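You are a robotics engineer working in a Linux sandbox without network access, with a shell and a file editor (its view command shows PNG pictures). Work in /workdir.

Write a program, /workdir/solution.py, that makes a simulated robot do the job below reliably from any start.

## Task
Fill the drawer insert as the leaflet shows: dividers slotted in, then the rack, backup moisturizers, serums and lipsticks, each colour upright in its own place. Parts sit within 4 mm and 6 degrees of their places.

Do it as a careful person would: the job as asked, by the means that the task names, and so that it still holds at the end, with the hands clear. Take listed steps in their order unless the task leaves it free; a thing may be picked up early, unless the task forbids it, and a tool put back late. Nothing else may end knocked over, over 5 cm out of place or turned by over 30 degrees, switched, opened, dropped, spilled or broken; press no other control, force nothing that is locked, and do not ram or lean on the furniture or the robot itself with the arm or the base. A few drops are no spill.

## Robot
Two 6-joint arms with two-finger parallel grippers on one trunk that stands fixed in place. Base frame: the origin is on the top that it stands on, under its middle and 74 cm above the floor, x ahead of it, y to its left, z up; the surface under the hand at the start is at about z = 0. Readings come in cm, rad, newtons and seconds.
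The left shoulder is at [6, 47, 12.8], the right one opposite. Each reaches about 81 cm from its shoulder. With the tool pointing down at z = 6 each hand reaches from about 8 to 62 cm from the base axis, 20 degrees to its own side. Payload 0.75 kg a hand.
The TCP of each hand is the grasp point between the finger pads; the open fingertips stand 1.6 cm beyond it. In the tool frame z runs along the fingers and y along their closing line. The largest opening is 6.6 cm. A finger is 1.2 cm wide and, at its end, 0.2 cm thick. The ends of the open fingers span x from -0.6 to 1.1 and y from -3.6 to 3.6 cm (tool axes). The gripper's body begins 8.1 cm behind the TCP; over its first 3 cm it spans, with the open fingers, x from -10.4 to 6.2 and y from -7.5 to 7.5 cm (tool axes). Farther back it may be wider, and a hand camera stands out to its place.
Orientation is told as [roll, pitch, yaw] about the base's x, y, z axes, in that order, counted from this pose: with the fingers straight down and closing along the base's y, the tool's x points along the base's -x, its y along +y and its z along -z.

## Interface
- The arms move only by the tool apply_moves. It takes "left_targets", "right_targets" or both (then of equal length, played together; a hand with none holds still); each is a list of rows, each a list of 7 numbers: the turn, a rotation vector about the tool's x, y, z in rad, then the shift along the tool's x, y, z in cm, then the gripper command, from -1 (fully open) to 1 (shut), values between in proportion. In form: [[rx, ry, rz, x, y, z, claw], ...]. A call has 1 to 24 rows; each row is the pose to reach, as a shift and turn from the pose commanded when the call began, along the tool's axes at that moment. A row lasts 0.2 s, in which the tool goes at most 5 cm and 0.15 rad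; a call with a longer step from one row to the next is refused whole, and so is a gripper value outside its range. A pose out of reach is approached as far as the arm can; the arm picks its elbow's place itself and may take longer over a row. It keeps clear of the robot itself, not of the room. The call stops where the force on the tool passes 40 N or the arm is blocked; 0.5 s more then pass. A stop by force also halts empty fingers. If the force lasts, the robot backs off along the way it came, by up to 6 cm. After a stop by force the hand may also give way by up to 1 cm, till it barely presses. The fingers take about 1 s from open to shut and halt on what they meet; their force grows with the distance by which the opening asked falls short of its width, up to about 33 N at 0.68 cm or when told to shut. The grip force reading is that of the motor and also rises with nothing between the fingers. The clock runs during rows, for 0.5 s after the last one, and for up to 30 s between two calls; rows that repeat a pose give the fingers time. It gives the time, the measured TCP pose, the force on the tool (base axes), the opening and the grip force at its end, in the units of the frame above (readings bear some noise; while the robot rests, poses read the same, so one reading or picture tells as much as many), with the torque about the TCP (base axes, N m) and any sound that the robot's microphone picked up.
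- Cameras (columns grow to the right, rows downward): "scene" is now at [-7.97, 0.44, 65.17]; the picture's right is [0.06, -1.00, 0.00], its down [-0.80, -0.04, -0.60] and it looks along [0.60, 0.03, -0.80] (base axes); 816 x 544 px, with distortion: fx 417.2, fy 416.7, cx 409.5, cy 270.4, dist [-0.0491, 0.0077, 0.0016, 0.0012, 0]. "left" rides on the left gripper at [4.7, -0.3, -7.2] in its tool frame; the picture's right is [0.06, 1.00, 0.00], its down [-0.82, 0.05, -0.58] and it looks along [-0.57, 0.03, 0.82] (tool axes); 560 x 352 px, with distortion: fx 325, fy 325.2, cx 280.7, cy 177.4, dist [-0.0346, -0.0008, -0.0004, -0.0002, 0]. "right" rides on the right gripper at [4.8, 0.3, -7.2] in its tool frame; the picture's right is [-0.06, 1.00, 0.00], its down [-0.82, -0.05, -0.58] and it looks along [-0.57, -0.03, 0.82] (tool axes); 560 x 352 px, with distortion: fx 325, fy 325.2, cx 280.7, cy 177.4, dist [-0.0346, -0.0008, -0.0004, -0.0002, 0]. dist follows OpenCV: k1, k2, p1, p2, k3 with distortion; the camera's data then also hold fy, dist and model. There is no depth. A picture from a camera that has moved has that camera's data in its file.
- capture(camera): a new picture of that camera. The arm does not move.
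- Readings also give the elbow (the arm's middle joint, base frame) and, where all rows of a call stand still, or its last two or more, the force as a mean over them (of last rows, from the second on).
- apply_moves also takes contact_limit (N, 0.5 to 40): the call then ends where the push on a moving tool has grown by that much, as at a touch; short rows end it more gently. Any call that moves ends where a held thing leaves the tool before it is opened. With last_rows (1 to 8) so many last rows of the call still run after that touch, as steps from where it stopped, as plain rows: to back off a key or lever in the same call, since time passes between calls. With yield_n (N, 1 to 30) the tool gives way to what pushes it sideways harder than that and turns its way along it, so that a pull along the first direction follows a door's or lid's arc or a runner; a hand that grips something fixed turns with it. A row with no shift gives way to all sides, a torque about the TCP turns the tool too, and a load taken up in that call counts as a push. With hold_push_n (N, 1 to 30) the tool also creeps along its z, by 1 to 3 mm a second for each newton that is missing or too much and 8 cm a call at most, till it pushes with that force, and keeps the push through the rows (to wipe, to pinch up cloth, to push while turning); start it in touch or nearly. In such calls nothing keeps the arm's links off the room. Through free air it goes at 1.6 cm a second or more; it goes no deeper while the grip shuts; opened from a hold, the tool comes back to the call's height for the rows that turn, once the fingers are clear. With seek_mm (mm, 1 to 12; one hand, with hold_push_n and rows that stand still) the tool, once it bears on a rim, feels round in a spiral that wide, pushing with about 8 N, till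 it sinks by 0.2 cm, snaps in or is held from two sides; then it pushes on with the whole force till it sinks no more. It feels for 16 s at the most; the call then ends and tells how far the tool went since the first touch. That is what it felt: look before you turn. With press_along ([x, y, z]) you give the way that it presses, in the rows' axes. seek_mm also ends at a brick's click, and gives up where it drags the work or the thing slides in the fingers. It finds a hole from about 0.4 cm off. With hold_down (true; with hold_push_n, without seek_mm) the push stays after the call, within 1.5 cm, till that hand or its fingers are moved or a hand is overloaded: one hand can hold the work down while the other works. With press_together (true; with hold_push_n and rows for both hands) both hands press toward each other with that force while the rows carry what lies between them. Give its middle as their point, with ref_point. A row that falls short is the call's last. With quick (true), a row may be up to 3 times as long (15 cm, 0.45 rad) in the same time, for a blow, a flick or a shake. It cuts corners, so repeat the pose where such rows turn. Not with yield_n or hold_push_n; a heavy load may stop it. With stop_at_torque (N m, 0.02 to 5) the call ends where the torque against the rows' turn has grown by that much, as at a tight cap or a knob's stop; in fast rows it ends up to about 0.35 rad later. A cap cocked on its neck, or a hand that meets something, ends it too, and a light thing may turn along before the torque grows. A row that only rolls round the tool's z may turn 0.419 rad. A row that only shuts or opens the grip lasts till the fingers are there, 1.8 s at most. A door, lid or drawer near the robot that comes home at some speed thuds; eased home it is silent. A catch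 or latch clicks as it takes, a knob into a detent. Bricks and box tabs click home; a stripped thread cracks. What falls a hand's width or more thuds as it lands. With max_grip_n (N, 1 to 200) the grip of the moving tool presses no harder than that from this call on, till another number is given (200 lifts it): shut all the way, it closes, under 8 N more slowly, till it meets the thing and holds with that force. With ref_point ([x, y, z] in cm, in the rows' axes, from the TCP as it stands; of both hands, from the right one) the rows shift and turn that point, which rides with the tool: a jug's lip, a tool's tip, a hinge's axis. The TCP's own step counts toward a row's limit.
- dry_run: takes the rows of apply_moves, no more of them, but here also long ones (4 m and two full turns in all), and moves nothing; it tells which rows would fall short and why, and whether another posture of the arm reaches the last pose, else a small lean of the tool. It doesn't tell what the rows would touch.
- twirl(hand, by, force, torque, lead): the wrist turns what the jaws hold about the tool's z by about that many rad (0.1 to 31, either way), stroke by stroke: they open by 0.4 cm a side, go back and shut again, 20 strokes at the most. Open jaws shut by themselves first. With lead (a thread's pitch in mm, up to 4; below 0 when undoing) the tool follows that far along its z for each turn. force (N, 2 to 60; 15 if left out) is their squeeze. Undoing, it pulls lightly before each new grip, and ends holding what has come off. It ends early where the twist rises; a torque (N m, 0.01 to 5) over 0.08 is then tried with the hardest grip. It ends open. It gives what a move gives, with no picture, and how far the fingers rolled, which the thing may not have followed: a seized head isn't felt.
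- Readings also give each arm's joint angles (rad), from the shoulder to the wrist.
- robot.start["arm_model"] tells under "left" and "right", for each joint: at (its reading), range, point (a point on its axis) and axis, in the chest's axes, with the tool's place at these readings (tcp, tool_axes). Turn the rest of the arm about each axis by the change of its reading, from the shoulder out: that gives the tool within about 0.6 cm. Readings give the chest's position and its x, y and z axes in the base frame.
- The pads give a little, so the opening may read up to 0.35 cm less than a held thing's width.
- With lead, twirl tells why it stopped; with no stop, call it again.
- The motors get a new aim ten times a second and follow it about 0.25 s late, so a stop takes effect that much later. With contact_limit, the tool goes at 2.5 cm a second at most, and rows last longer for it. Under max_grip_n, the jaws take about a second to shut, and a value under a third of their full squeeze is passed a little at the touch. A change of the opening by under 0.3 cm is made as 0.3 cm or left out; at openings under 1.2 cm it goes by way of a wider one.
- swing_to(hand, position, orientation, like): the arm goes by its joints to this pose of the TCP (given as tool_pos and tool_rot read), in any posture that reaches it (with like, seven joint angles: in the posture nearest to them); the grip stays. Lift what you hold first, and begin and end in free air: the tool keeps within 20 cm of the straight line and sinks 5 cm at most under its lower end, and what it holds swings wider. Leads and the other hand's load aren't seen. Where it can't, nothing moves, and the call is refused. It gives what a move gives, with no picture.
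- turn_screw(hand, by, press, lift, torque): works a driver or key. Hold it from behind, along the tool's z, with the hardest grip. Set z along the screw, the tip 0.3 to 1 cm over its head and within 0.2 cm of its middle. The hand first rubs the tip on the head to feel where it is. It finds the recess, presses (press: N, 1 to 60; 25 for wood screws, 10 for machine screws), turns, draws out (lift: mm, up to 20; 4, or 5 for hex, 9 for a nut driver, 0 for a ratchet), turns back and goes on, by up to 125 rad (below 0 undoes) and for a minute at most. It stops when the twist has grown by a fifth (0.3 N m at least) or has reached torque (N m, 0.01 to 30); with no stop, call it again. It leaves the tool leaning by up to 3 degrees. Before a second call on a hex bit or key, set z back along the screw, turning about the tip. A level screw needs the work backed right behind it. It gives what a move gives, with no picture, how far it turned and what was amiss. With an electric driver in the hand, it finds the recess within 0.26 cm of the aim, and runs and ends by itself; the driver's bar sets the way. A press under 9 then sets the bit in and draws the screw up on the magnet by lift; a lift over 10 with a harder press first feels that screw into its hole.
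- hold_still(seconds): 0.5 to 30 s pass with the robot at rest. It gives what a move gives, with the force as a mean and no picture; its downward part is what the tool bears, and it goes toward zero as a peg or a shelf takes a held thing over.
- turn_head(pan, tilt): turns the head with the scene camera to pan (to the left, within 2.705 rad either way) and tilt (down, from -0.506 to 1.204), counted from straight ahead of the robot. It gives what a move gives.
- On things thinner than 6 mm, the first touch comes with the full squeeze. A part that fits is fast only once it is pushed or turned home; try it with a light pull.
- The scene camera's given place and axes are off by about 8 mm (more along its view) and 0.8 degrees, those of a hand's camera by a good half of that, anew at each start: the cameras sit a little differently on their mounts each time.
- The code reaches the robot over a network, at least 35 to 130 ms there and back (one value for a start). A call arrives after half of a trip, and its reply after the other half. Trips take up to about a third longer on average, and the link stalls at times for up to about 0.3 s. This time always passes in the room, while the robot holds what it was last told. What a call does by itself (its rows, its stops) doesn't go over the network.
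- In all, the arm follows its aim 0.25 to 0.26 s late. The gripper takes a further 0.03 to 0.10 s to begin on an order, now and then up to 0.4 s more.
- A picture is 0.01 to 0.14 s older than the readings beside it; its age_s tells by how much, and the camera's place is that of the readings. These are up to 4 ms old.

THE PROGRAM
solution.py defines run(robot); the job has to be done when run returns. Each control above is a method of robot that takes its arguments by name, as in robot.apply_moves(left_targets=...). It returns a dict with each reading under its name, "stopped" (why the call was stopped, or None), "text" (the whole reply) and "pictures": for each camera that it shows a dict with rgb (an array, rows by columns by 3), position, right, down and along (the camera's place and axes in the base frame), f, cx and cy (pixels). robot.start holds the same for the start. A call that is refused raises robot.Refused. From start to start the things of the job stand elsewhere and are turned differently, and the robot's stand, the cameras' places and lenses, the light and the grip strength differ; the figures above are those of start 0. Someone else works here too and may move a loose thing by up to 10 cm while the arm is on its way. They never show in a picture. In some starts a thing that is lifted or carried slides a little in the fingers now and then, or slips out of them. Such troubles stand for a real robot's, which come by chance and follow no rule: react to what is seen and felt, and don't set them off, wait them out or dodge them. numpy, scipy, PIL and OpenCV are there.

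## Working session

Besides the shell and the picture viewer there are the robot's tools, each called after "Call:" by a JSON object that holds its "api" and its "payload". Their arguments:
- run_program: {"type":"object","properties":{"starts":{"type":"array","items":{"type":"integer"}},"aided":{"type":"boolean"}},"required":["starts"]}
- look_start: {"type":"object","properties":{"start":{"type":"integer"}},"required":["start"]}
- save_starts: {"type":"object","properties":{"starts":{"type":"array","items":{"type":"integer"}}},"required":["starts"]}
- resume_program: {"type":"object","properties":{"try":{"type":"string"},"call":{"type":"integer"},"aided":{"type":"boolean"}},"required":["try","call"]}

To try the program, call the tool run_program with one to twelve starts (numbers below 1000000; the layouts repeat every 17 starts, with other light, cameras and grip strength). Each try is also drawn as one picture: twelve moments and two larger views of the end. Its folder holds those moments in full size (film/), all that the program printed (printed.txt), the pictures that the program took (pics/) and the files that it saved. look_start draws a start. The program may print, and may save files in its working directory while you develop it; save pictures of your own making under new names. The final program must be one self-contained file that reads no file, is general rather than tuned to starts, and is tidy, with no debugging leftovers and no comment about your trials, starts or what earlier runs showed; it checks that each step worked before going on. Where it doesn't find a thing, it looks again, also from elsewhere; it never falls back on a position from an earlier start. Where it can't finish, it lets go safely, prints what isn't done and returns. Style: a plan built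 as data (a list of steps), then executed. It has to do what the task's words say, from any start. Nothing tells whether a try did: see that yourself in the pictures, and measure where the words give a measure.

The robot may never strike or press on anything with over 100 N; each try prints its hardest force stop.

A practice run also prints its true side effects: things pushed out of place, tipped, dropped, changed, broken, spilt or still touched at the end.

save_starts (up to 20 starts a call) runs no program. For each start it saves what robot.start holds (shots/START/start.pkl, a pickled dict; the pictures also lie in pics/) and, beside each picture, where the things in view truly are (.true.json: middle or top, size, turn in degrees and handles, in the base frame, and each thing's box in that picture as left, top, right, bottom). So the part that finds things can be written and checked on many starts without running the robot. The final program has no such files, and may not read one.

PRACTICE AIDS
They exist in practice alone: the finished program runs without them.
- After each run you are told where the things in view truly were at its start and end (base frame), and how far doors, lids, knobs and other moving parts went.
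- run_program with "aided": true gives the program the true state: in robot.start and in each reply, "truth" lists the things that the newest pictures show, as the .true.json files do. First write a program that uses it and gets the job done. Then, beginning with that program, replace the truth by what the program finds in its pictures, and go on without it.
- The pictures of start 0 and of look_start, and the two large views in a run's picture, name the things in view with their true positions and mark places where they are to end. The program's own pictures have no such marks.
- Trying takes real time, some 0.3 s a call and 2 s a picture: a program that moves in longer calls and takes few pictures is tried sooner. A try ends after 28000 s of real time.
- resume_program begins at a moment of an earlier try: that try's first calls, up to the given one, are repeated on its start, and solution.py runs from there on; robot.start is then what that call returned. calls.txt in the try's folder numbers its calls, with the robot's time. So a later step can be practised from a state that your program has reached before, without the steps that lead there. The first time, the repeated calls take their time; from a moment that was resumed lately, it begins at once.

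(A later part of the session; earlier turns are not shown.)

```bash
cd /workdir; cat src/a_geometry.py src/b_models.py src/b_parts.py src/b_r_things.py
```

```text
from collections import namedtuple
from itertools import product

import cv2
import numpy as np
from scipy.spatial import cKDTree
from scipy.spatial.transform import Rotation

# ----------------------------------------------------------------------------
# Poses (4 x 4 matrices, cm and rad)
# ----------------------------------------------------------------------------

UP = np.array([0.0, 0.0, 1.0])
TOOL_DOWN = np.diag([-1.0, 1.0, -1.0])


def rot_x(a):
    c, s = np.cos(a), np.sin(a)
    return np.array([[1.0, 0, 0], [0, c, -s], [0, s, c]])


def rot_y(a):
    c, s = np.cos(a), np.sin(a)
    return np.array([[c, 0, s], [0, 1.0, 0], [-s, 0, c]])


def rot_z(a):
    c, s = np.cos(a), np.sin(a)
    return np.array([[c, -s, 0], [s, c, 0], [0, 0, 1.0]])


def rot_exp(w):
    return cv2.Rodrigues(np.array(w, float))[0]


def rot_log(R):
    return Rotation.from_matrix(R).as_rotvec()


def pose(p=(0, 0, 0), R=None):
    T = np.eye(4)
    T[:3, 3] = p
    if R is not None:
        T[:3, :3] = R
    return T


def inverse(T):
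    return pose(-T[:3, :3].T @ T[:3, 3], T[:3, :3].T)


def apply(T, points):
    return np.asarray(points, float) @ T[:3, :3].T + T[:3, 3]


def shifted(T, d):
    return pose(T[:3, 3] + d, T[:3, :3])


def nudged(T, d):
    """T shifted by d[:3] and turned about its origin by d[3:], both in the outer axes."""
    return pose(T[:3, 3] + d[:3], rot_exp(d[3:]) @ T[:3, :3])


def offset(T, base):
    """The nudge that takes base to T."""
    return np.r_[T[:3, 3] - base[:3, 3], rot_log(T[:3, :3] @ base[:3, :3].T)]


def lever(r):
    """Carries a nudge over to a point that lies r from the first one."""
    M = np.eye(6)
    M[:3, 3:] = [[0, r[2], -r[1]], [-r[2], 0, r[0]], [r[1], -r[0], 0]]
    return M


def unit(v):
    v = np.asarray(v, float)
    return v / np.maximum(np.linalg.norm(v, axis=-1, keepdims=True), 1e-12)


def norm(v):
    return float(np.linalg.norm(v))


def wrap(a):
    return (a + np.pi) % (2 * np.pi) - np.pi


def heading(v):
    return float(np.arctan2(v[1], v[0]))


def angle_between(a, b):
    return float(np.arccos(np.clip(unit(a) @ unit(b), -1, 1)))


def turn_onto(a, b):
    """The shortest rotation that takes direction a to direction b."""
    axis = np.cross(a, b)
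    if norm(axis) < 1e-9:
        axis = np.cross(a, [0.6, 0.8, 0.1])
    return rot_exp(unit(axis) * angle_between(a, b))


def spread(shift, turn):
    """A covariance of a nudge from its standard deviations."""
    return np.diag(np.r_[np.ones(3) * shift, np.ones(3) * turn] ** 2)


# ----------------------------------------------------------------------------
# What the things look like
# ----------------------------------------------------------------------------


def tones(rgb):
    """Log brightness, yellowness and redness: their differences don't depend on the light."""
    r, g, b = np.moveaxis(np.log(np.asarray(rgb, np.float32) + 12), -1, 0)
    return np.stack([(r + g + b) / 3, (r + g) / 2 - b, r - g], -1)


# The three tones of each material next to the grey mat, and how far they stray.
COLOURS = {
    'unknown': ((0.1, 0.05, 0.03), (0.8, 0.3, 0.25)),
    'table': ((0.35, 0.19, 0.14), (0.18, 0.05, 0.04)),
    'mat': ((0.03, 0.0, 0.0), (0.2, 0.035, 0.025)),
    'wood': ((0.33, 0.31, 0.15), (0.15, 0.05, 0.03)),
    'groove': ((-0.3, 0.4, 0.18), (0.4, 0.12, 0.06)),
    'label': ((-0.25, -0.07, -0.16), (0.2, 0.08, 0.07)),
    'divider': ((0.6, -0.04, -0.02), (0.2, 0.05, 0.03)),
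    'holder': ((-0.2, 0.26, 0.15), (0.25, 0.07, 0.05)),
    'rack': ((0.58, -0.01, -0.005), (0.17, 0.04, 0.03)),
    'hole': ((-0.1, 0.01, 0.0), (0.45, 0.06, 0.04)),
    'robot': ((-0.7, -0.06, -0.03), (0.35, 0.07, 0.04)),
    'stand': ((-0.4, -0.15, -0.07), (0.45, 0.13, 0.07)),
    'gold': ((0.2, 0.3, 0.1), (0.3, 0.2, 0.2)),
    'steel': ((0.2, 0.04, 0.02), (0.3, 0.1, 0.07)),
    'rubber': ((0.7, -0.04, -0.02), (0.18, 0.05, 0.04)),
    'white jar': ((0.68, -0.04, -0.02), (0.2, 0.04, 0.03)),
    'blue jar': ((-0.12, -0.58, -0.41), (0.22, 0.16, 0.13)),
    'pink jar': ((0.42, 0.02, 0.27), (0.2, 0.05, 0.06)),
    'green jar': ((-0.02, 0.06, -0.41), (0.22, 0.07, 0.11)),
    'brown serum': ((-0.25, 0.42, 0.34), (0.22, 0.14, 0.09)),
    'black serum': ((-0.55, -0.03, 0.0), (0.22, 0.06, 0.04)),
    'yellow serum': ((0.1, 0.92, 0.17), (0.22, 0.22, 0.06)),
    'teal serum': ((0.05, -0.3, -0.5), (0.24, 0.13, 0.2)),
    'red lipstick': ((-0.1, 0.37, 0.78), (0.22, 0.12, 0.22)),
    'pink lipstick': ((0.4, -0.01, 0.41), (0.22, 0.07, 0.11)),
    'orange lipstick': ((0.1, 0.75, 0.52), (0.22, 0.2, 0.09)),
    'purple lipstick': ((-0.1, -0.42, 0.31), (0.24, 0.13, 0.1)),
    'black lipstick': ((-0.55, -0.02, 0.0), (0.25, 0.07, 0.05)),
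}
MATERIAL = {name: k for k, name in enumerate(COLOURS)}
TONES = np.array([c for c, _ in COLOURS.values()])
TONE_SPREADS = np.array([s for _, s in COLOURS.values()])
TONE_NOISE = np.array([0.025, 0.03, 0.025])
SIDE_SHADE = 0.3
DROP_SHADE = 0.15


def block(material, x, y, z, x_end=None, y_end=None):
    """A box from its ranges. It tapers where other ranges are given for the end of its z range."""
    ends = [(z[0], x, y), (z[1], x_end or x, y_end or y)]
    ends.sort(key=lambda end: end[0])
    corners = [[[(a, b, level) for b in sorted(ys)] for a in sorted(xs)] for level, xs, ys in ends]
    return np.array(corners, float), MATERIAL[material]


def cone(material, z, radius, end_radius=None, x=0.0, y=0.0):
    """A cylinder or cone along z."""
    return np.array([x, y, z[0], z[1], radius, end_radius or radius], float), MATERIAL[material]


class Shape:
    """A solid made of blocks and cones."""

    GRAIN = 0.12

    def __init__(self, *solids):
        blocks, cones = ([s for s in solids if s[0].ndim == n] for n in (4, 1))
        self.corners = np.array([s[0] for s in blocks]).reshape(-1, 2, 2, 2, 3)
        self.cones = np.array([s[0] for s in cones]).reshape(-1, 6)
        self.block_materials, self.cone_materials = (np.array([s[1] for s in group], int) for group in (blocks, cones))
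        self.planes = np.array([self._faces(c) for c in self.corners]).reshape(-1, 6, 4)
        points = list(self.corners.reshape(-1, 3))
        for x, y, z0, z1, r0, r1 in self.cones:
            points += [(x - r0, y - r0, z0), (x + r0, y + r0, z0), (x - r1, y - r1, z1), (x + r1, y + r1, z1)]
        self.low, self.high = np.min(points, 0), np.max(points, 0)
        self.middle, self.radius = (self.low + self.high) / 2, norm(self.high - self.low) / 2
        self._fixed, self._skins = None, {}

    @staticmethod
    def _faces(corners):
        planes = []
        for axis in range(3):
            for side in (0, 1):
                face = np.take(corners, side, axis)
                normal = unit(np.cross(face[1, 1] - face[0, 0], face[1, 0] - face[0, 1]))
                normal *= np.sign(normal @ (face.mean((0, 1)) - corners.mean((0, 1, 2))))
                planes.append(np.r_[normal, normal @ face[0, 0]])
        return planes

    def _line(self, a, b):
        count = max(1, int(round(norm(b - a) / self.GRAIN)))
        t = (np.arange(count)[:, None] + 0.5) / count
        return a + t * (b - a), np.tile((b - a) / count, (count, 1))

    def _sharp_edges(self):
        for corners in self.corners:
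            for axis in range(3):
                for a, b in zip(*np.moveaxis(corners, axis, 0).reshape(2, 4, 3)):
                    if norm(b - a) > 0.25:
                        yield self._line(a, b)
        for x, y, z, r in dict.fromkeys((x, y, z, r) for x, y, *zr in self.cones for z, r in zip(zr[:2], zr[2:])):
            count = max(6, int(2 * np.pi * r / self.GRAIN))
            a = np.arange(count) * 2 * np.pi / count
            yield (np.c_[x + r * np.cos(a), y + r * np.sin(a), z + 0 * a],
                   np.c_[-np.sin(a), np.cos(a), 0 * a] * 2 * np.pi * r / count)

    def outline(self, eye):
        """Points on all edges and on the flanks as seen from eye, and the step along each."""
        if self._fixed is None:
            self._fixed = tuple(np.concatenate(x) for x in zip(*self._sharp_edges()))
        parts = [self._fixed]
        for x, y, z0, z1, r0, r1 in self.cones:
            level = (r0 + (r1 - r0) * (eye[2] - z0) / (z1 - z0)) / max(np.hypot(eye[0] - x, eye[1] - y), 1e-6)
            if abs(level) < 1 and z1 - z0 > 0.1:
                for a in heading(eye - [x, y, 0]) + np.array([1, -1]) * np.arccos(level):
                    out = np.array([np.cos(a), np.sin(a), 0])
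                    parts.append(self._line([x, y, z0] + out * (r0 + 0.004), [x, y, z1] + out * (r1 + 0.004)))
        return tuple(np.concatenate(x) for x in zip(*parts))

    def skin(self, spacing):
        """Points all over the surface."""
        if spacing not in self._skins:
            self._skins[spacing] = self._cover(spacing)
        return self._skins[spacing]

    def _cover(self, spacing):
        def steps(length):
            return np.linspace(0, 1, int(np.ceil(length / spacing)) + 1)

        points = []
        for corners in self.corners:
            grid = corners
            for axis in range(3):
                a, b = np.moveaxis(grid, axis, 0)
                t = steps(np.linalg.norm(b - a, axis=-1).max())[:, None, None, None]
                grid = np.moveaxis(a + t * (b - a), 0, axis)
            outside = np.ones(grid.shape[:3], bool)
            outside[1:-1, 1:-1, 1:-1] = False
            points.append(grid[outside])
        for x, y, z0, z1, r0, r1 in self.cones:
            rings = [(z0 + t * (z1 - z0), r0 + t * (r1 - r0)) for t in steps(z1 - z0)]
            rings += [(z, t * r) for z, r in ((z0, r0), (z1, r1)) for t in steps(r)[:-1]]
            for z, r in rings:
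                a = steps(2 * np.pi * r) * 2 * np.pi
                points.append(np.c_[x + r * np.cos(a), y + r * np.sin(a), z + 0 * a])
        return np.concatenate(points)

    def filling(self, count, random):
        """Points spread evenly through the solids, and their materials."""
        def between(a, b):
            return a + random.random((count,) + (1,) * (a.ndim - 1)) * (b - a)

        points, volumes = [], []
        for corners in self.corners:
            grid = np.repeat(corners[None], count, 0)
            for _ in range(3):
                grid = between(grid[:, 0], grid[:, 1])
            points.append(grid)
            volumes.append(np.prod(np.ptp(corners.reshape(-1, 3), axis=0)))
        for x, y, z0, z1, r0, r1 in self.cones:
            share, a = random.random(count), random.random(count) * 2 * np.pi
            r = (r0 + share * (r1 - r0)) * np.sqrt(random.random(count))
            points.append(np.c_[x + r * np.cos(a), y + r * np.sin(a), z0 + share * (z1 - z0)])
            volumes.append(np.pi * r0 * r1 * (z1 - z0))
        solid = np.searchsorted(np.cumsum(volumes) / np.sum(volumes), (np.arange(count) + 0.5) / count)
        return np.array(points)[solid, np.arange(count)], np.r_[self.block_materials, self.cone_materials][solid]

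    def _hit_blocks(self, origin, rays):
        normals = self.planes[..., :3]
        closing = (rays @ normals.reshape(-1, 3).T).reshape(len(rays), -1, 6)
        closing[np.abs(closing) < 1e-9] = 1e-9
        t = (self.planes[..., 3] - normals @ origin) / closing
        entries = np.where(closing < 0, t, -np.inf)
        enter, leave = entries.max(2), np.where(closing > 0, t, np.inf).min(2)
        enter = np.where((enter <= leave) & (enter > 0), enter, np.inf)
        rows, first = np.arange(len(rays)), enter.argmin(1)
        return enter[rows, first], self.block_materials[first], normals[first, entries[rows, first].argmax(1)]

    def _hit_cones(self, origin, rays):
        cx, cy, z0, z1, r0, r1 = self.cones.T
        slope = (r1 - r0) / (z1 - z0)
        ox, oy, r = origin[0] - cx, origin[1] - cy, r0 + slope * (origin[2] - z0)
        dx, dy, dz = (rays[:, k, None] for k in range(3))
        dz = np.where(np.abs(dz) < 1e-9, 1e-9, dz)
        a = dx * dx + dy * dy - (slope * dz) ** 2
        a = np.where(np.abs(a) < 1e-12, 1e-12, a)
        b = ox * dx + oy * dy - r * slope * dz
        disc = b * b - a * (ox * ox + oy * oy - r * r)
        side = (-b - np.sqrt(np.maximum(disc, 0))) / a
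        z = origin[2] + side * dz
        side = np.where((disc > 0) & (side > 0) & (z >= z0) & (z <= z1), side, np.inf)
        cap = (np.where(dz < 0, z1, z0) - origin[2]) / dz
        inside = (ox + cap * dx) ** 2 + (oy + cap * dy) ** 2 <= np.where(dz < 0, r1, r0) ** 2
        cap = np.where(inside & (cap > 0), cap, np.inf)
        enter = np.minimum(side, cap)
        rows, first = np.arange(len(rays)), enter.argmin(1)
        depth = enter[rows, first]
        at = origin + rays * np.where(np.isfinite(depth), depth, 0)[:, None]
        outward = unit(np.c_[unit(at[:, :2] - self.cones[first, :2]), -slope[first]])
        on_cap = cap[rows, first] < side[rows, first]
        return depth, self.cone_materials[first], np.where(on_cap[:, None], UP * -np.sign(dz), outward)

    def hits(self, origin, rays):
        """Distance, material and surface normal where the rays meet the blocks, and the cones."""
        if len(self.corners):
            yield self._hit_blocks(origin, rays)
        if len(self.cones):
            yield self._hit_cones(origin, rays)


Placed = namedtuple('Placed', 'shape T')


def cast(scene, origin, rays):
    """What the rays meet first in a list of placed shapes: distance, material, normal and index."""
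    n = len(rays)
    depth, material = np.full(n, np.inf), np.full(n, MATERIAL['unknown'])
    normal, owner = np.tile(UP, (n, 1)), np.full(n, -1)
    for index, (shape, T) in enumerate(scene):
        R = T[:3, :3]
        to_middle = apply(T, shape.middle) - origin
        near = np.flatnonzero(to_middle @ to_middle - (rays @ to_middle) ** 2 < shape.radius ** 2)
        if len(near):
            for t, kind, facing in shape.hits((origin - T[:3, 3]) @ R, rays[near] @ R):
                closer = t < depth[near]
                at = near[closer]
                depth[at], material[at], normal[at], owner[at] = t[closer], kind[closer], facing[closer] @ R.T, index
    return depth, material, normal, owner


# Every part has its origin under its middle. The insert's x points to its back wall.
PAINT = 0.004
RIM, FLOOR = 3.7, 0.8
OUTER, INNER = (10.3, 14.9), (9.42, 14.0)
GROOVE_DEPTH, GROOVE_HALF = 0.41, 0.237
LONG_GROOVES, SHORT_GROOVES = (2.755, -3.24), (7.1, 0.0, -7.1)
DIVIDER_HALF, DIVIDER_HEIGHT, NOTCH_HALF = 0.21, 2.8, 0.26
LONG_HALF, SHORT_HALF, SHORT_NOTCHES = 14.33, 7.05, (-5.9, 0.1)
RACK_HALF, RACK_HEIGHT, HOLE_PITCH, HOLE_FLOOR = (13.8, 2.32), 4.1, 5.2, 0.6
MAT_HALF, MAT_HEIGHT = (16.3, 43.7), 0.9


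def insert_shape():
    (X, Y), (x, y), tall, deep = OUTER, INNER, (0.07, RIM), (FLOOR, RIM + PAINT)
    solids = [block('wood', (-x, x), (-y, y), (0.07, FLOOR)), block('label', (-X - 0.03, -X), (-4.82, 4.82), (0.87, 2.96))]
    for s in (1, -1):
        solids += [block('wood', (s * x, s * X), (-Y, Y), tall), block('wood', (-X, X), (s * y, s * Y), tall)]
        solids += [block('groove', (g - GROOVE_HALF, g + GROOVE_HALF), (s * (y - PAINT), s * (y + GROOVE_DEPTH)), deep)
                   for g in LONG_GROOVES]
    solids += [block('groove', (x - PAINT, x + GROOVE_DEPTH), (g - GROOVE_HALF, g + GROOVE_HALF), deep) for g in SHORT_GROOVES]
    return Shape(*solids)


def divider_shape(half, notches, notches_up):
    halves = [(0.0, DIVIDER_HEIGHT / 2), (DIVIDER_HEIGHT / 2, DIVIDER_HEIGHT)]
    whole, notched = halves if notches_up else halves[::-1]
    ends = [-half] + [x + s * NOTCH_HALF for x in sorted(notches) for s in (-1, 1)] + [half]
    across = (-DIVIDER_HALF, DIVIDER_HALF)
    return Shape(block('divider', (-half, half), across, whole),
                 *[block('divider', span, across, notched) for span in zip(ends[::2], ends[1::2])])


def rack_shape():
    (x, y), z = RACK_HALF, RACK_HEIGHT
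    return Shape(block('rack', (-x, x), (-y, y), (0.0, z)),
                 *[cone('hole', (z - 0.05, z + 0.05), 1.2, x=k * HOLE_PITCH) for k in range(-2, 3)])


def jar_shape(paint):
    return Shape(cone(paint, (0.15, 3.0), 2.66), cone(paint, (3.0, 4.7), 2.7), cone(paint, (4.7, 4.8), 2.7, 2.6))


def serum_shape(paint):
    return Shape(cone(paint, (0.07, 5.1), 1.79), cone(paint, (5.1, 5.8), 1.79, 1.02), cone('steel', (5.8, 7.05), 1.02),
                 cone('rubber', (7.05, 8.45), 0.57), cone('rubber', (8.45, 9.0), 0.57, 0.35))


def lipstick_shape(paint):
    return Shape(cone(paint, (0.0, 2.72), 0.89), cone('gold', (2.72, 3.27), 0.92), cone(paint, (3.27, 7.43), 0.92))


def holder_shape(bars, half):
    return Shape(*[block('holder', (s * bars - 0.8, s * bars + 0.8), (-half, half), (0.0, 0.93)) for s in (1, -1)])


def mat_shape():
    x, y = MAT_HALF
    return Shape(block('mat', (-x, x), (-y, y), (MAT_HEIGHT - 0.1, MAT_HEIGHT)))


# The fixed surroundings: the table, the leaflet and the bin behind the mat, and the robot's feet.
TABLE = Shape(block('table', (-5.0, 73.0), (-55.0, 63.0), (-3.0, 0.0)))
FURNITURE = [Shape(block('unknown', (53.0, 75.0), (12.0, 59.0), (0.0, 28.0), (66.0, 75.0))),
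             Shape(block('unknown', (56.5, 78.0), (-58.0, -20.0), (0.0, 13.0), (53.5, 80.0), (-60.0, -16.0))),
             Shape(cone('stand', (0.0, 1.5), 5.6), block('stand', (-3.0, 3.5), (-3.2, 3.2), (1.5, 45.0), (-14.0, -8.0)))]
FURNITURE += [Shape(cone('robot', (0.0, 1.2), 11.2, x=6.0, y=y), cone('robot', (1.2, 16.0), 6.3, x=6.0, y=y),
                    block('robot', (-13.0, 0.0), (y - 5.5, y + 5.5), (0.0, 9.0))) for y in (47.0, -47.0)]
FIXTURES = [Placed(shape, pose()) for shape in [TABLE] + FURNITURE]
WORK_AREA = np.array([[-3.0, -60.0], [64.0, 64.0]])
# A stance is a way to rest on a level surface: the turn from upright, and the origin's height.
Stance = namedtuple('Stance', 'R lift')
UPRIGHT = Stance(np.eye(3), 0.0)


def lying(radius):
    return Stance(rot_y(np.pi / 2), radius)


def flat(half):
    return [Stance(rot_x(s * np.pi / 2), half) for s in (1, -1)]


# build makes the shape from a name; turns counts the yaws that look alike (0 for round things).
Kind = namedtuple('Kind', 'build stances turns')
KINDS = {
    'mat': Kind(lambda name: mat_shape(), [UPRIGHT], 2),
    'insert': Kind(lambda name: insert_shape(), [UPRIGHT], 1),
    'rack': Kind(lambda name: rack_shape(), [UPRIGHT], 2),
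    'long divider': Kind(lambda name: divider_shape(LONG_HALF, SHORT_GROOVES, True), [UPRIGHT], 2),
    'short divider': Kind(lambda name: divider_shape(SHORT_HALF, SHORT_NOTCHES, False), [UPRIGHT], 1),
    'long holder': Kind(lambda name: holder_shape(10.6, 3.45), [UPRIGHT], 2),
    'short holder': Kind(lambda name: holder_shape(4.47, 5.25), [UPRIGHT], 2),
    'jar': Kind(jar_shape, [UPRIGHT, lying(2.7)], 0),
    'serum': Kind(serum_shape, [UPRIGHT, lying(1.79)], 0),
    'lipstick': Kind(lipstick_shape, [UPRIGHT, lying(0.92)], 0),
}

# The leaflet's colours, from left to right.
JARS = ('white', 'blue', 'pink', 'green')
SERUMS = ('brown', 'black', 'yellow', 'teal')
LIPSTICKS = ('red', 'pink', 'orange', 'purple', 'black')

# The names and kinds of all things, large ones first.
INVENTORY = ([(kind, kind) for kind in ('mat', 'insert', 'rack')]
             + [(f'{c} jar', 'jar') for c in JARS]
             + [(f'long divider {k}', 'long divider') for k in (1, 2)]
             + [(f'short divider {k}', 'short divider') for k in (1, 2, 3)]
             + [(f'{c} serum', 'serum') for c in SERUMS] + [(f'{c} lipstick', 'lipstick') for c in LIPSTICKS]
             + [(kind, kind) for kind in ('long holder', 'short holder')])
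```

```bash
cd /workdir; cat src/c_beliefs.py src/d_vision.py
```

```text
# ----------------------------------------------------------------------------
# Uncertain frames: arms, cameras and things share one covariance
# ----------------------------------------------------------------------------


class Beliefs:
    def __init__(self):
        self.frames, self.cov = [], np.zeros((0, 0))

    def enrol(self, frame):
        self.frames.append(frame)
        self.cov = np.pad(self.cov, (0, 6))
        return slice(len(self.cov) - 6, len(self.cov))

    def correct(self, change):
        for frame in self.frames:
            if change[frame.slot].any():
                frame.correct(change[frame.slot])

    def save(self):
        return self.cov.copy(), [(frame.parent, frame.local) for frame in self.frames]

    def restore(self, saved):
        self.cov = saved[0].copy()
        for frame, (parent, local) in zip(self.frames, saved[1]):
            frame.parent, frame.local = parent, local

    def doubt(self, frame, base=None):
        """The covariance of a frame's pose, in the base axes, as seen from another frame."""
        J = frame.jacobian()
        if base is not None:
            J = J - lever(frame.T[:3, 3] - base.T[:3, 3]) @ base.jacobian()
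        return J @ self.cov @ J.T


class Frame:
    """A pose relative to a parent frame. Its state is a nudge in the parent's axes."""

    def __init__(self, beliefs, parent=None, local=None, doubt=None, shape=None):
        self.beliefs, self.parent, self.shape = beliefs, parent, shape
        self.local = pose() if local is None else local
        self.slot = beliefs.enrol(self)
        if doubt is not None:
            self.loosen(doubt)

    @property
    def T(self):
        return self.local if self.parent is None else self.parent.T @ self.local

    def correct(self, change):
        self.local = nudged(self.local, change)

    def _inherited(self, parent):
        if parent is None:
            return np.zeros((6, len(self.beliefs.cov))), np.eye(6)
        T = parent.T
        return lever(self.T[:3, 3] - T[:3, 3]) @ parent.jacobian(), np.kron(np.eye(2), T[:3, :3])

    def jacobian(self):
        """How the frame is nudged in the base axes by the states of all frames."""
        J, axes = self._inherited(self.parent)
        J[:, self.slot] += axes
        return J

    def loosen(self, doubt):
        self.beliefs.cov[self.slot, self.slot] += doubt

    def fade(self, kept, doubt):
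        """Keeps only a share of what is known, and draws the rest anew from doubt."""
        cov = self.beliefs.cov
        cov[self.slot] *= kept
        cov[:, self.slot] *= kept
        self.loosen((1 - kept ** 2) * doubt)

    def reset(self, local, doubt, parent=None):
        self.parent, self.local = parent, local
        self.fade(0.0, doubt)

    def attach(self, parent):
        """From now on the frame rides with this parent, or rests if there is none."""
        inherited, axes = self._inherited(parent)
        change = np.eye(len(self.beliefs.cov))
        change[self.slot] = axes.T @ (self.jacobian() - inherited)
        self.beliefs.cov = change @ self.beliefs.cov @ change.T
        self.local, self.parent = (self.T if parent is None else inverse(parent.T) @ self.T), parent


# ----------------------------------------------------------------------------
# Pictures, and fitting the models' edges to them
# ----------------------------------------------------------------------------


def told_pose(picture):
    u, _, vt = np.linalg.svd(np.array([picture[k] for k in ('right', 'down', 'along')], float).T)
    return pose(picture['position'], u @ vt)


class View:
    """A picture, the frame from which it was taken, and how the arms stood then."""

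    def __init__(self, picture, frame, camera=None, postures=None):
        self.frame, self.camera, self.postures = frame, camera, postures
        self.rgb = np.asarray(picture['rgb'], np.float32)
        self.smooth = cv2.GaussianBlur(self.rgb, (0, 0), 0.6)
        self.size = np.array(self.rgb.shape[1::-1])
        self.focal = np.array([picture['f'], picture.get('fy', picture['f'])], float)
        self.centre = np.array([picture['cx'], picture['cy']], float)
        self.dist = np.array(picture.get('dist', np.zeros(5)), float)

    @property
    def T(self):
        return self.frame.T

    def _bend(self, xy):
        k1, k2, p1, p2, k3 = self.dist
        x, y = xy[..., 0], xy[..., 1]
        r2 = np.minimum(x * x + y * y, 3.0)
        k = 1 + r2 * (k1 + r2 * (k2 + r2 * k3))
        return np.stack([x * k + 2 * p1 * x * y + p2 * (r2 + 2 * x * x),
                         y * k + p1 * (r2 + 2 * y * y) + 2 * p2 * x * y], -1)

    def project(self, points):
        """Pixels and depths of points of the base frame."""
        c = apply(inverse(self.T), points)
        z = c[..., 2]
        return self._bend(c[..., :2] / np.maximum(z, 0.3)[..., None]) * self.focal + self.centre, z

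    def rays(self, pixels):
        want = (np.asarray(pixels, float) - self.centre) / self.focal
        xy = want.copy()
        for _ in range(6):
            xy += want - self._bend(xy)
        return unit(np.concatenate([xy, np.ones_like(xy[..., :1])], -1)) @ self.T[:3, :3].T

    def shows(self, pixels, depth, margin=3):
        return (depth > 1) & np.all((pixels > margin) & (pixels < self.size - 1 - margin), -1)

    def sample(self, pixels, image=None):
        image = self.smooth if image is None else image
        flat = np.asarray(pixels, np.float32).reshape(-1, 2)
        count = len(flat)
        flat = np.concatenate([flat, np.zeros((512 - count % 512, 2), np.float32)]).reshape(-1, 512, 2)
        out = cv2.remap(image, flat, None, cv2.INTER_LINEAR, borderMode=cv2.BORDER_REPLICATE)
        return out.reshape((-1,) + image.shape[2:])[:count].reshape(np.shape(pixels)[:-1] + image.shape[2:])


HOLLOW_TRUST = 0.5


class Edges:
    """Points on the visible edges of a thing, each with the steps in the picture that may be it."""

    CHOICES = 4

    def __init__(self, view, thing, scene, step=5.0):
        self.view, self.thing = view, thing
        eye = view.T[:3, 3]
        points, tangents = thing.shape.outline(apply(inverse(thing.T), eye))
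        pixels, depth = view.project(apply(thing.T, points))
        along = view.project(apply(thing.T, points + tangents))[0] - pixels
        length = np.linalg.norm(along, axis=1)
        keep = view.shows(pixels, depth) & (length > 0.25 * np.linalg.norm(tangents, axis=1) * view.focal[0] / np.maximum(depth, 1))
        keep &= np.diff(np.floor(np.cumsum(np.where(keep, np.minimum(length / step, 1), 0))), prepend=0) > 0
        index = np.flatnonzero(keep)
        pixels, across = pixels[index], unit(along[index]) @ [[0, 1.0], [-1.0, 0]]
        to_point = apply(thing.T, points[index]) - eye
        reach = np.linalg.norm(to_point, axis=1)
        rays = np.concatenate([unit(to_point), view.rays(pixels - 1.3 * across), view.rays(pixels + 1.3 * across)])
        t, material, normal, _ = (np.split(x, 3) for x in cast(scene, eye, rays))
        differs = (material[1] != material[2]) | (np.sum(normal[1] * normal[2], 1) < 0.7)
        drop = np.minimum(t[1], 500) - np.minimum(t[2], 500)
        drop = np.sign(drop) * (np.abs(drop) > 1.0 + 0.02 * reach)
        keep = (t[0] > reach - 0.06) & (differs | (drop != 0))
        tone = [TONES[material[k]] + np.outer(SIDE_SHADE * (np.maximum(normal[k][:, 2], 0) - 1), [1, 0, 0]) for k in (1, 2)]
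        self.index, self.across = index[keep], across[keep]
        self.points = points[self.index]
        self.sides = np.stack([material[1], material[2]], 1)[keep]
        self.change = (tone[1] - tone[0] + np.outer(drop * DROP_SHADE, [1, 0, 0]))[keep]
        self.leeway = (TONE_SPREADS[material[1]] ** 2 + TONE_SPREADS[material[2]] ** 2)[keep]
        self.trust = np.where(t[1] + t[2] < 2 * reach, HOLLOW_TRUST, 1.0)[keep]
        self.leeway[:, 0] += 0.03 * (np.sum((normal[1] - normal[2]) ** 2, 1) + np.abs(drop))[keep]

    def __len__(self):
        return len(self.points)

    def search(self, reach):
        """Finds the steps within reach pixels and how much each looks like the expected one."""
        view, n = self.view, len(self)
        pixels = view.project(apply(self.thing.T, self.points))[0]
        s = np.arange(-reach - 3, reach + 3.1, 0.5)
        line = pixels[:, None] + s[:, None] * self.across[:, None]
        along = (self.across @ [[0, 1.0], [-1.0, 0]])[:, None]
        profile = sum(view.sample(line + k * along) for k in (-2, -1, 0, 1, 2)) / 5
        slope = np.linalg.norm(profile[:, 7:-5] - profile[:, 5:-7], axis=2)
        tone = tones(profile)
        change = tone[:, 12:] - tone[:, :-12]
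        change[..., 0] = tone[:, 10:-2, 0] - tone[:, 2:-10, 0]
        leeway = self.leeway[:, None] + (0.25 * self.change[:, None]) ** 2
        miss = np.sum((change - self.change[:, None]) ** 2 / leeway, 2)
        strength = np.sum((change / TONE_NOISE) ** 2, 2)
        rival = cv2.dilate(slope, np.ones((1, 13), np.uint8))
        crisp = slope - 0.5 * cv2.blur(slope, (13, 1))
        crisp = np.maximum(crisp, 0) ** 2
        weight = (1 + miss / 6) ** -3 * strength / (strength + 9) * crisp / (crisp + 6 + (0.2 * rival) ** 2)
        before, at, after = slope[:, :-2], slope[:, 1:-1], slope[:, 2:]
        peak = (at > before) & (at >= after) & view.shows(line[:, 7:-7], 9.0, 1)
        weight = np.where(peak, weight[:, 1:-1], 0)
        place = s[7:-7] + 0.25 * np.clip((before - after) / np.minimum(before - 2 * at + after, -1e-6), -1, 1)
        best = np.argsort(-weight, 1)[:, :self.CHOICES + reach // 8]
        self.weight = np.take_along_axis(weight, best, 1)
        self.found = np.take_along_axis(place, best, 1) + np.sum(pixels * self.across, 1)[:, None]

    def misses(self):
        """The distances from the points to the steps found."""
        pixels = self.view.project(apply(self.thing.T, self.points))[0]
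        return (self.found - np.sum(pixels * self.across, 1)[:, None]) * self.trust[:, None]

    def slopes(self):
        """How far the points move across their edges with a nudge of the thing, and of the camera."""
        T = self.thing.T
        world = apply(T, self.points)
        pixels = self.view.project(world + np.r_[np.zeros((1, 3)), np.eye(3) * 0.01][:, None])[0]
        level = np.sum(pixels * self.across, 2)
        grad = (level[1:] - level[0]).T / 0.01 * self.trust[:, None]
        return np.c_[grad, np.cross(world - T[:3, 3], grad)], -np.c_[grad, np.cross(world - self.view.T[:3, 3], grad)]

    def support(self, width=1.0):
        """For each point, how well the picture bears it out (0 to 1)."""
        near = np.exp(-0.5 * (self.misses() / width) ** 2)
        return np.max(np.minimum(self.weight * 4, 1) * near, 1)


EDGE_NOISE = 0.9
OUTLIER = 0.02
# Points of one thing err together, so all of them tell no more than this many independent ones.
POINTS_WORTH = 120


class Steps:
    """The steps found near all edge points, as a linear problem in unknowns of unit variance."""

    def __init__(self, miss, weight, worth, J, mean):
        self.miss, self.weight, self.worth, self.J, self.mean = miss, weight, worth, J, mean

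    def settle(self, x, width):
        """Robust least squares in which each point leans on the steps near it."""
        for w in np.r_[np.geomspace(width, 0.8, 7), 0.7, 0.7]:
            r = self.miss - (self.J @ x)[:, None]
            p = self.weight * np.exp(-0.5 * (r / w) ** 2)
            p *= self.worth[:, None] / (p.sum(1, keepdims=True) + OUTLIER)
            noise = max(w, EDGE_NOISE) ** 2
            H = (self.J * p.sum(1)[:, None]).T @ self.J / noise + np.eye(len(x))
            x = x + np.linalg.solve(H, self.J.T @ np.sum(p * r, 1) / noise + self.mean - x)
        return x, H

    def merits(self, tries, width, skip=1):
        r = self.miss[::skip, :, None] - (self.J[::skip] @ tries.T)[:, None]
        p = np.sum(self.weight[::skip, :, None] * np.exp(-0.5 * (r / width) ** 2), 1)
        return 0.5 * skip * self.worth[::skip] @ np.log1p(p / OUTLIER) - 0.5 * np.sum((tries - self.mean) ** 2, 1)

    def solve(self, doubt, share, random):
        """The best of many starts, for points that may be off by doubt pixels."""
        size = len(self.mean)
        starts, width = [np.zeros(size)], float(np.clip(doubt, 1.2, 3.0))
        if doubt <= 1.2:
            return self.settle(starts[0], width)
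        tries = random.normal(size=(int(min(1500, 60 * doubt)), size)) * share
        width = max(1.5, 0.3 * doubt)
        order = np.argsort(-self.merits(tries, width, max(1, len(self.J) // 300)))
        starts += list(tries[order[:int(min(12, 3 + doubt))]])
        results = []
        for _ in range(3):
            results += [self.settle(x, width) for x in starts]
            x, H = results[int(np.argmax(self.merits(np.array([r[0] for r in results]), 0.8)))]
            results, width = [(x, H)], min(width, 2.0)
            loose = np.eye(size) + (H - np.eye(size)) * min(0.1, 0.6 / self.worth.sum())
            starts = x + random.normal(size=(8, size)) @ np.linalg.cholesky(np.linalg.inv(loose)).T
        return x, H


class Fit:
    """Corrects the beliefs so that the edges of things lie on the edges in pictures.

    pairs lists (view, thing) to match; scene(view) gives the placed shapes that may hide them.
    With a seed, the fit begins at a pose drawn from the beliefs and not at the likeliest one."""

    def __init__(self, beliefs, pairs, scene, rounds=3, seed=0, step=5.0):
        frames = list(dict.fromkeys(f for view, thing in pairs for f in (view.frame, thing)))
        used = np.flatnonzero(np.any([f.jacobian() for f in frames], (0, 1)))
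        values, vectors = np.linalg.eigh(beliefs.cov[np.ix_(used, used)])
        values, vectors = values[values > 1e-11], vectors[:, values > 1e-11]
        to_states = beliefs.cov[:, used] @ vectors / np.sqrt(values)
        random = np.random.default_rng(seed)
        self.moved, H = random.normal(size=len(values)) * (seed > 0), np.eye(len(values))
        beliefs.correct(to_states @ self.moved)
        for turn in range(rounds):
            shapes = {view: scene(view) for view in dict(pairs)}
            self.nudges = {f: f.jacobian() @ to_states for f in frames}
            self.edges = [e for e in (Edges(view, thing, shapes[view], step) for view, thing in pairs) if len(e)]
            if not self.edges:
                break
            doubts = [np.sqrt(np.percentile(np.sum(self._slopes(e) ** 2, 1), 80)) * 0.3 ** turn for e in self.edges]
            for e, doubt in zip(self.edges, doubts):
                e.search(int(np.clip(3 * doubt + 3, 4, 70)))
            x, H = self.steps().solve(max(doubts), 0.4 ** turn, random)
            self.moved += x
            beliefs.correct(to_states @ x)
        beliefs.cov -= to_states @ (np.eye(len(H)) - np.linalg.inv(H)) @ to_states.T

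    def _slopes(self, edges):
        by_thing, by_camera = edges.slopes()
        return by_thing @ self.nudges[edges.thing] + by_camera @ self.nudges[edges.view.frame]

    def steps(self):
        most = max(e.weight.shape[1] for e in self.edges)

        def stack(rows):
            return np.concatenate([np.pad(r, ((0, 0), (0, most - r.shape[1]))) for r in rows])

        worth = np.concatenate([np.full(len(e), POINTS_WORTH / (POINTS_WORTH + len(e))) for e in self.edges])
        return Steps(stack(e.misses() for e in self.edges), stack(e.weight for e in self.edges), worth,
                     np.concatenate([self._slopes(e) for e in self.edges]), -self.moved)

    def support(self, thing=None, view=None):
        """How well the pictures bear out the edges (0 to 1), and how many points were looked at."""
        each = [e.support() for e in self.edges if thing in (None, e.thing) and view in (None, e.view)]
        each = np.concatenate(each + [np.zeros(0)])
        return each.sum() / max(len(each), 1), len(each)
```

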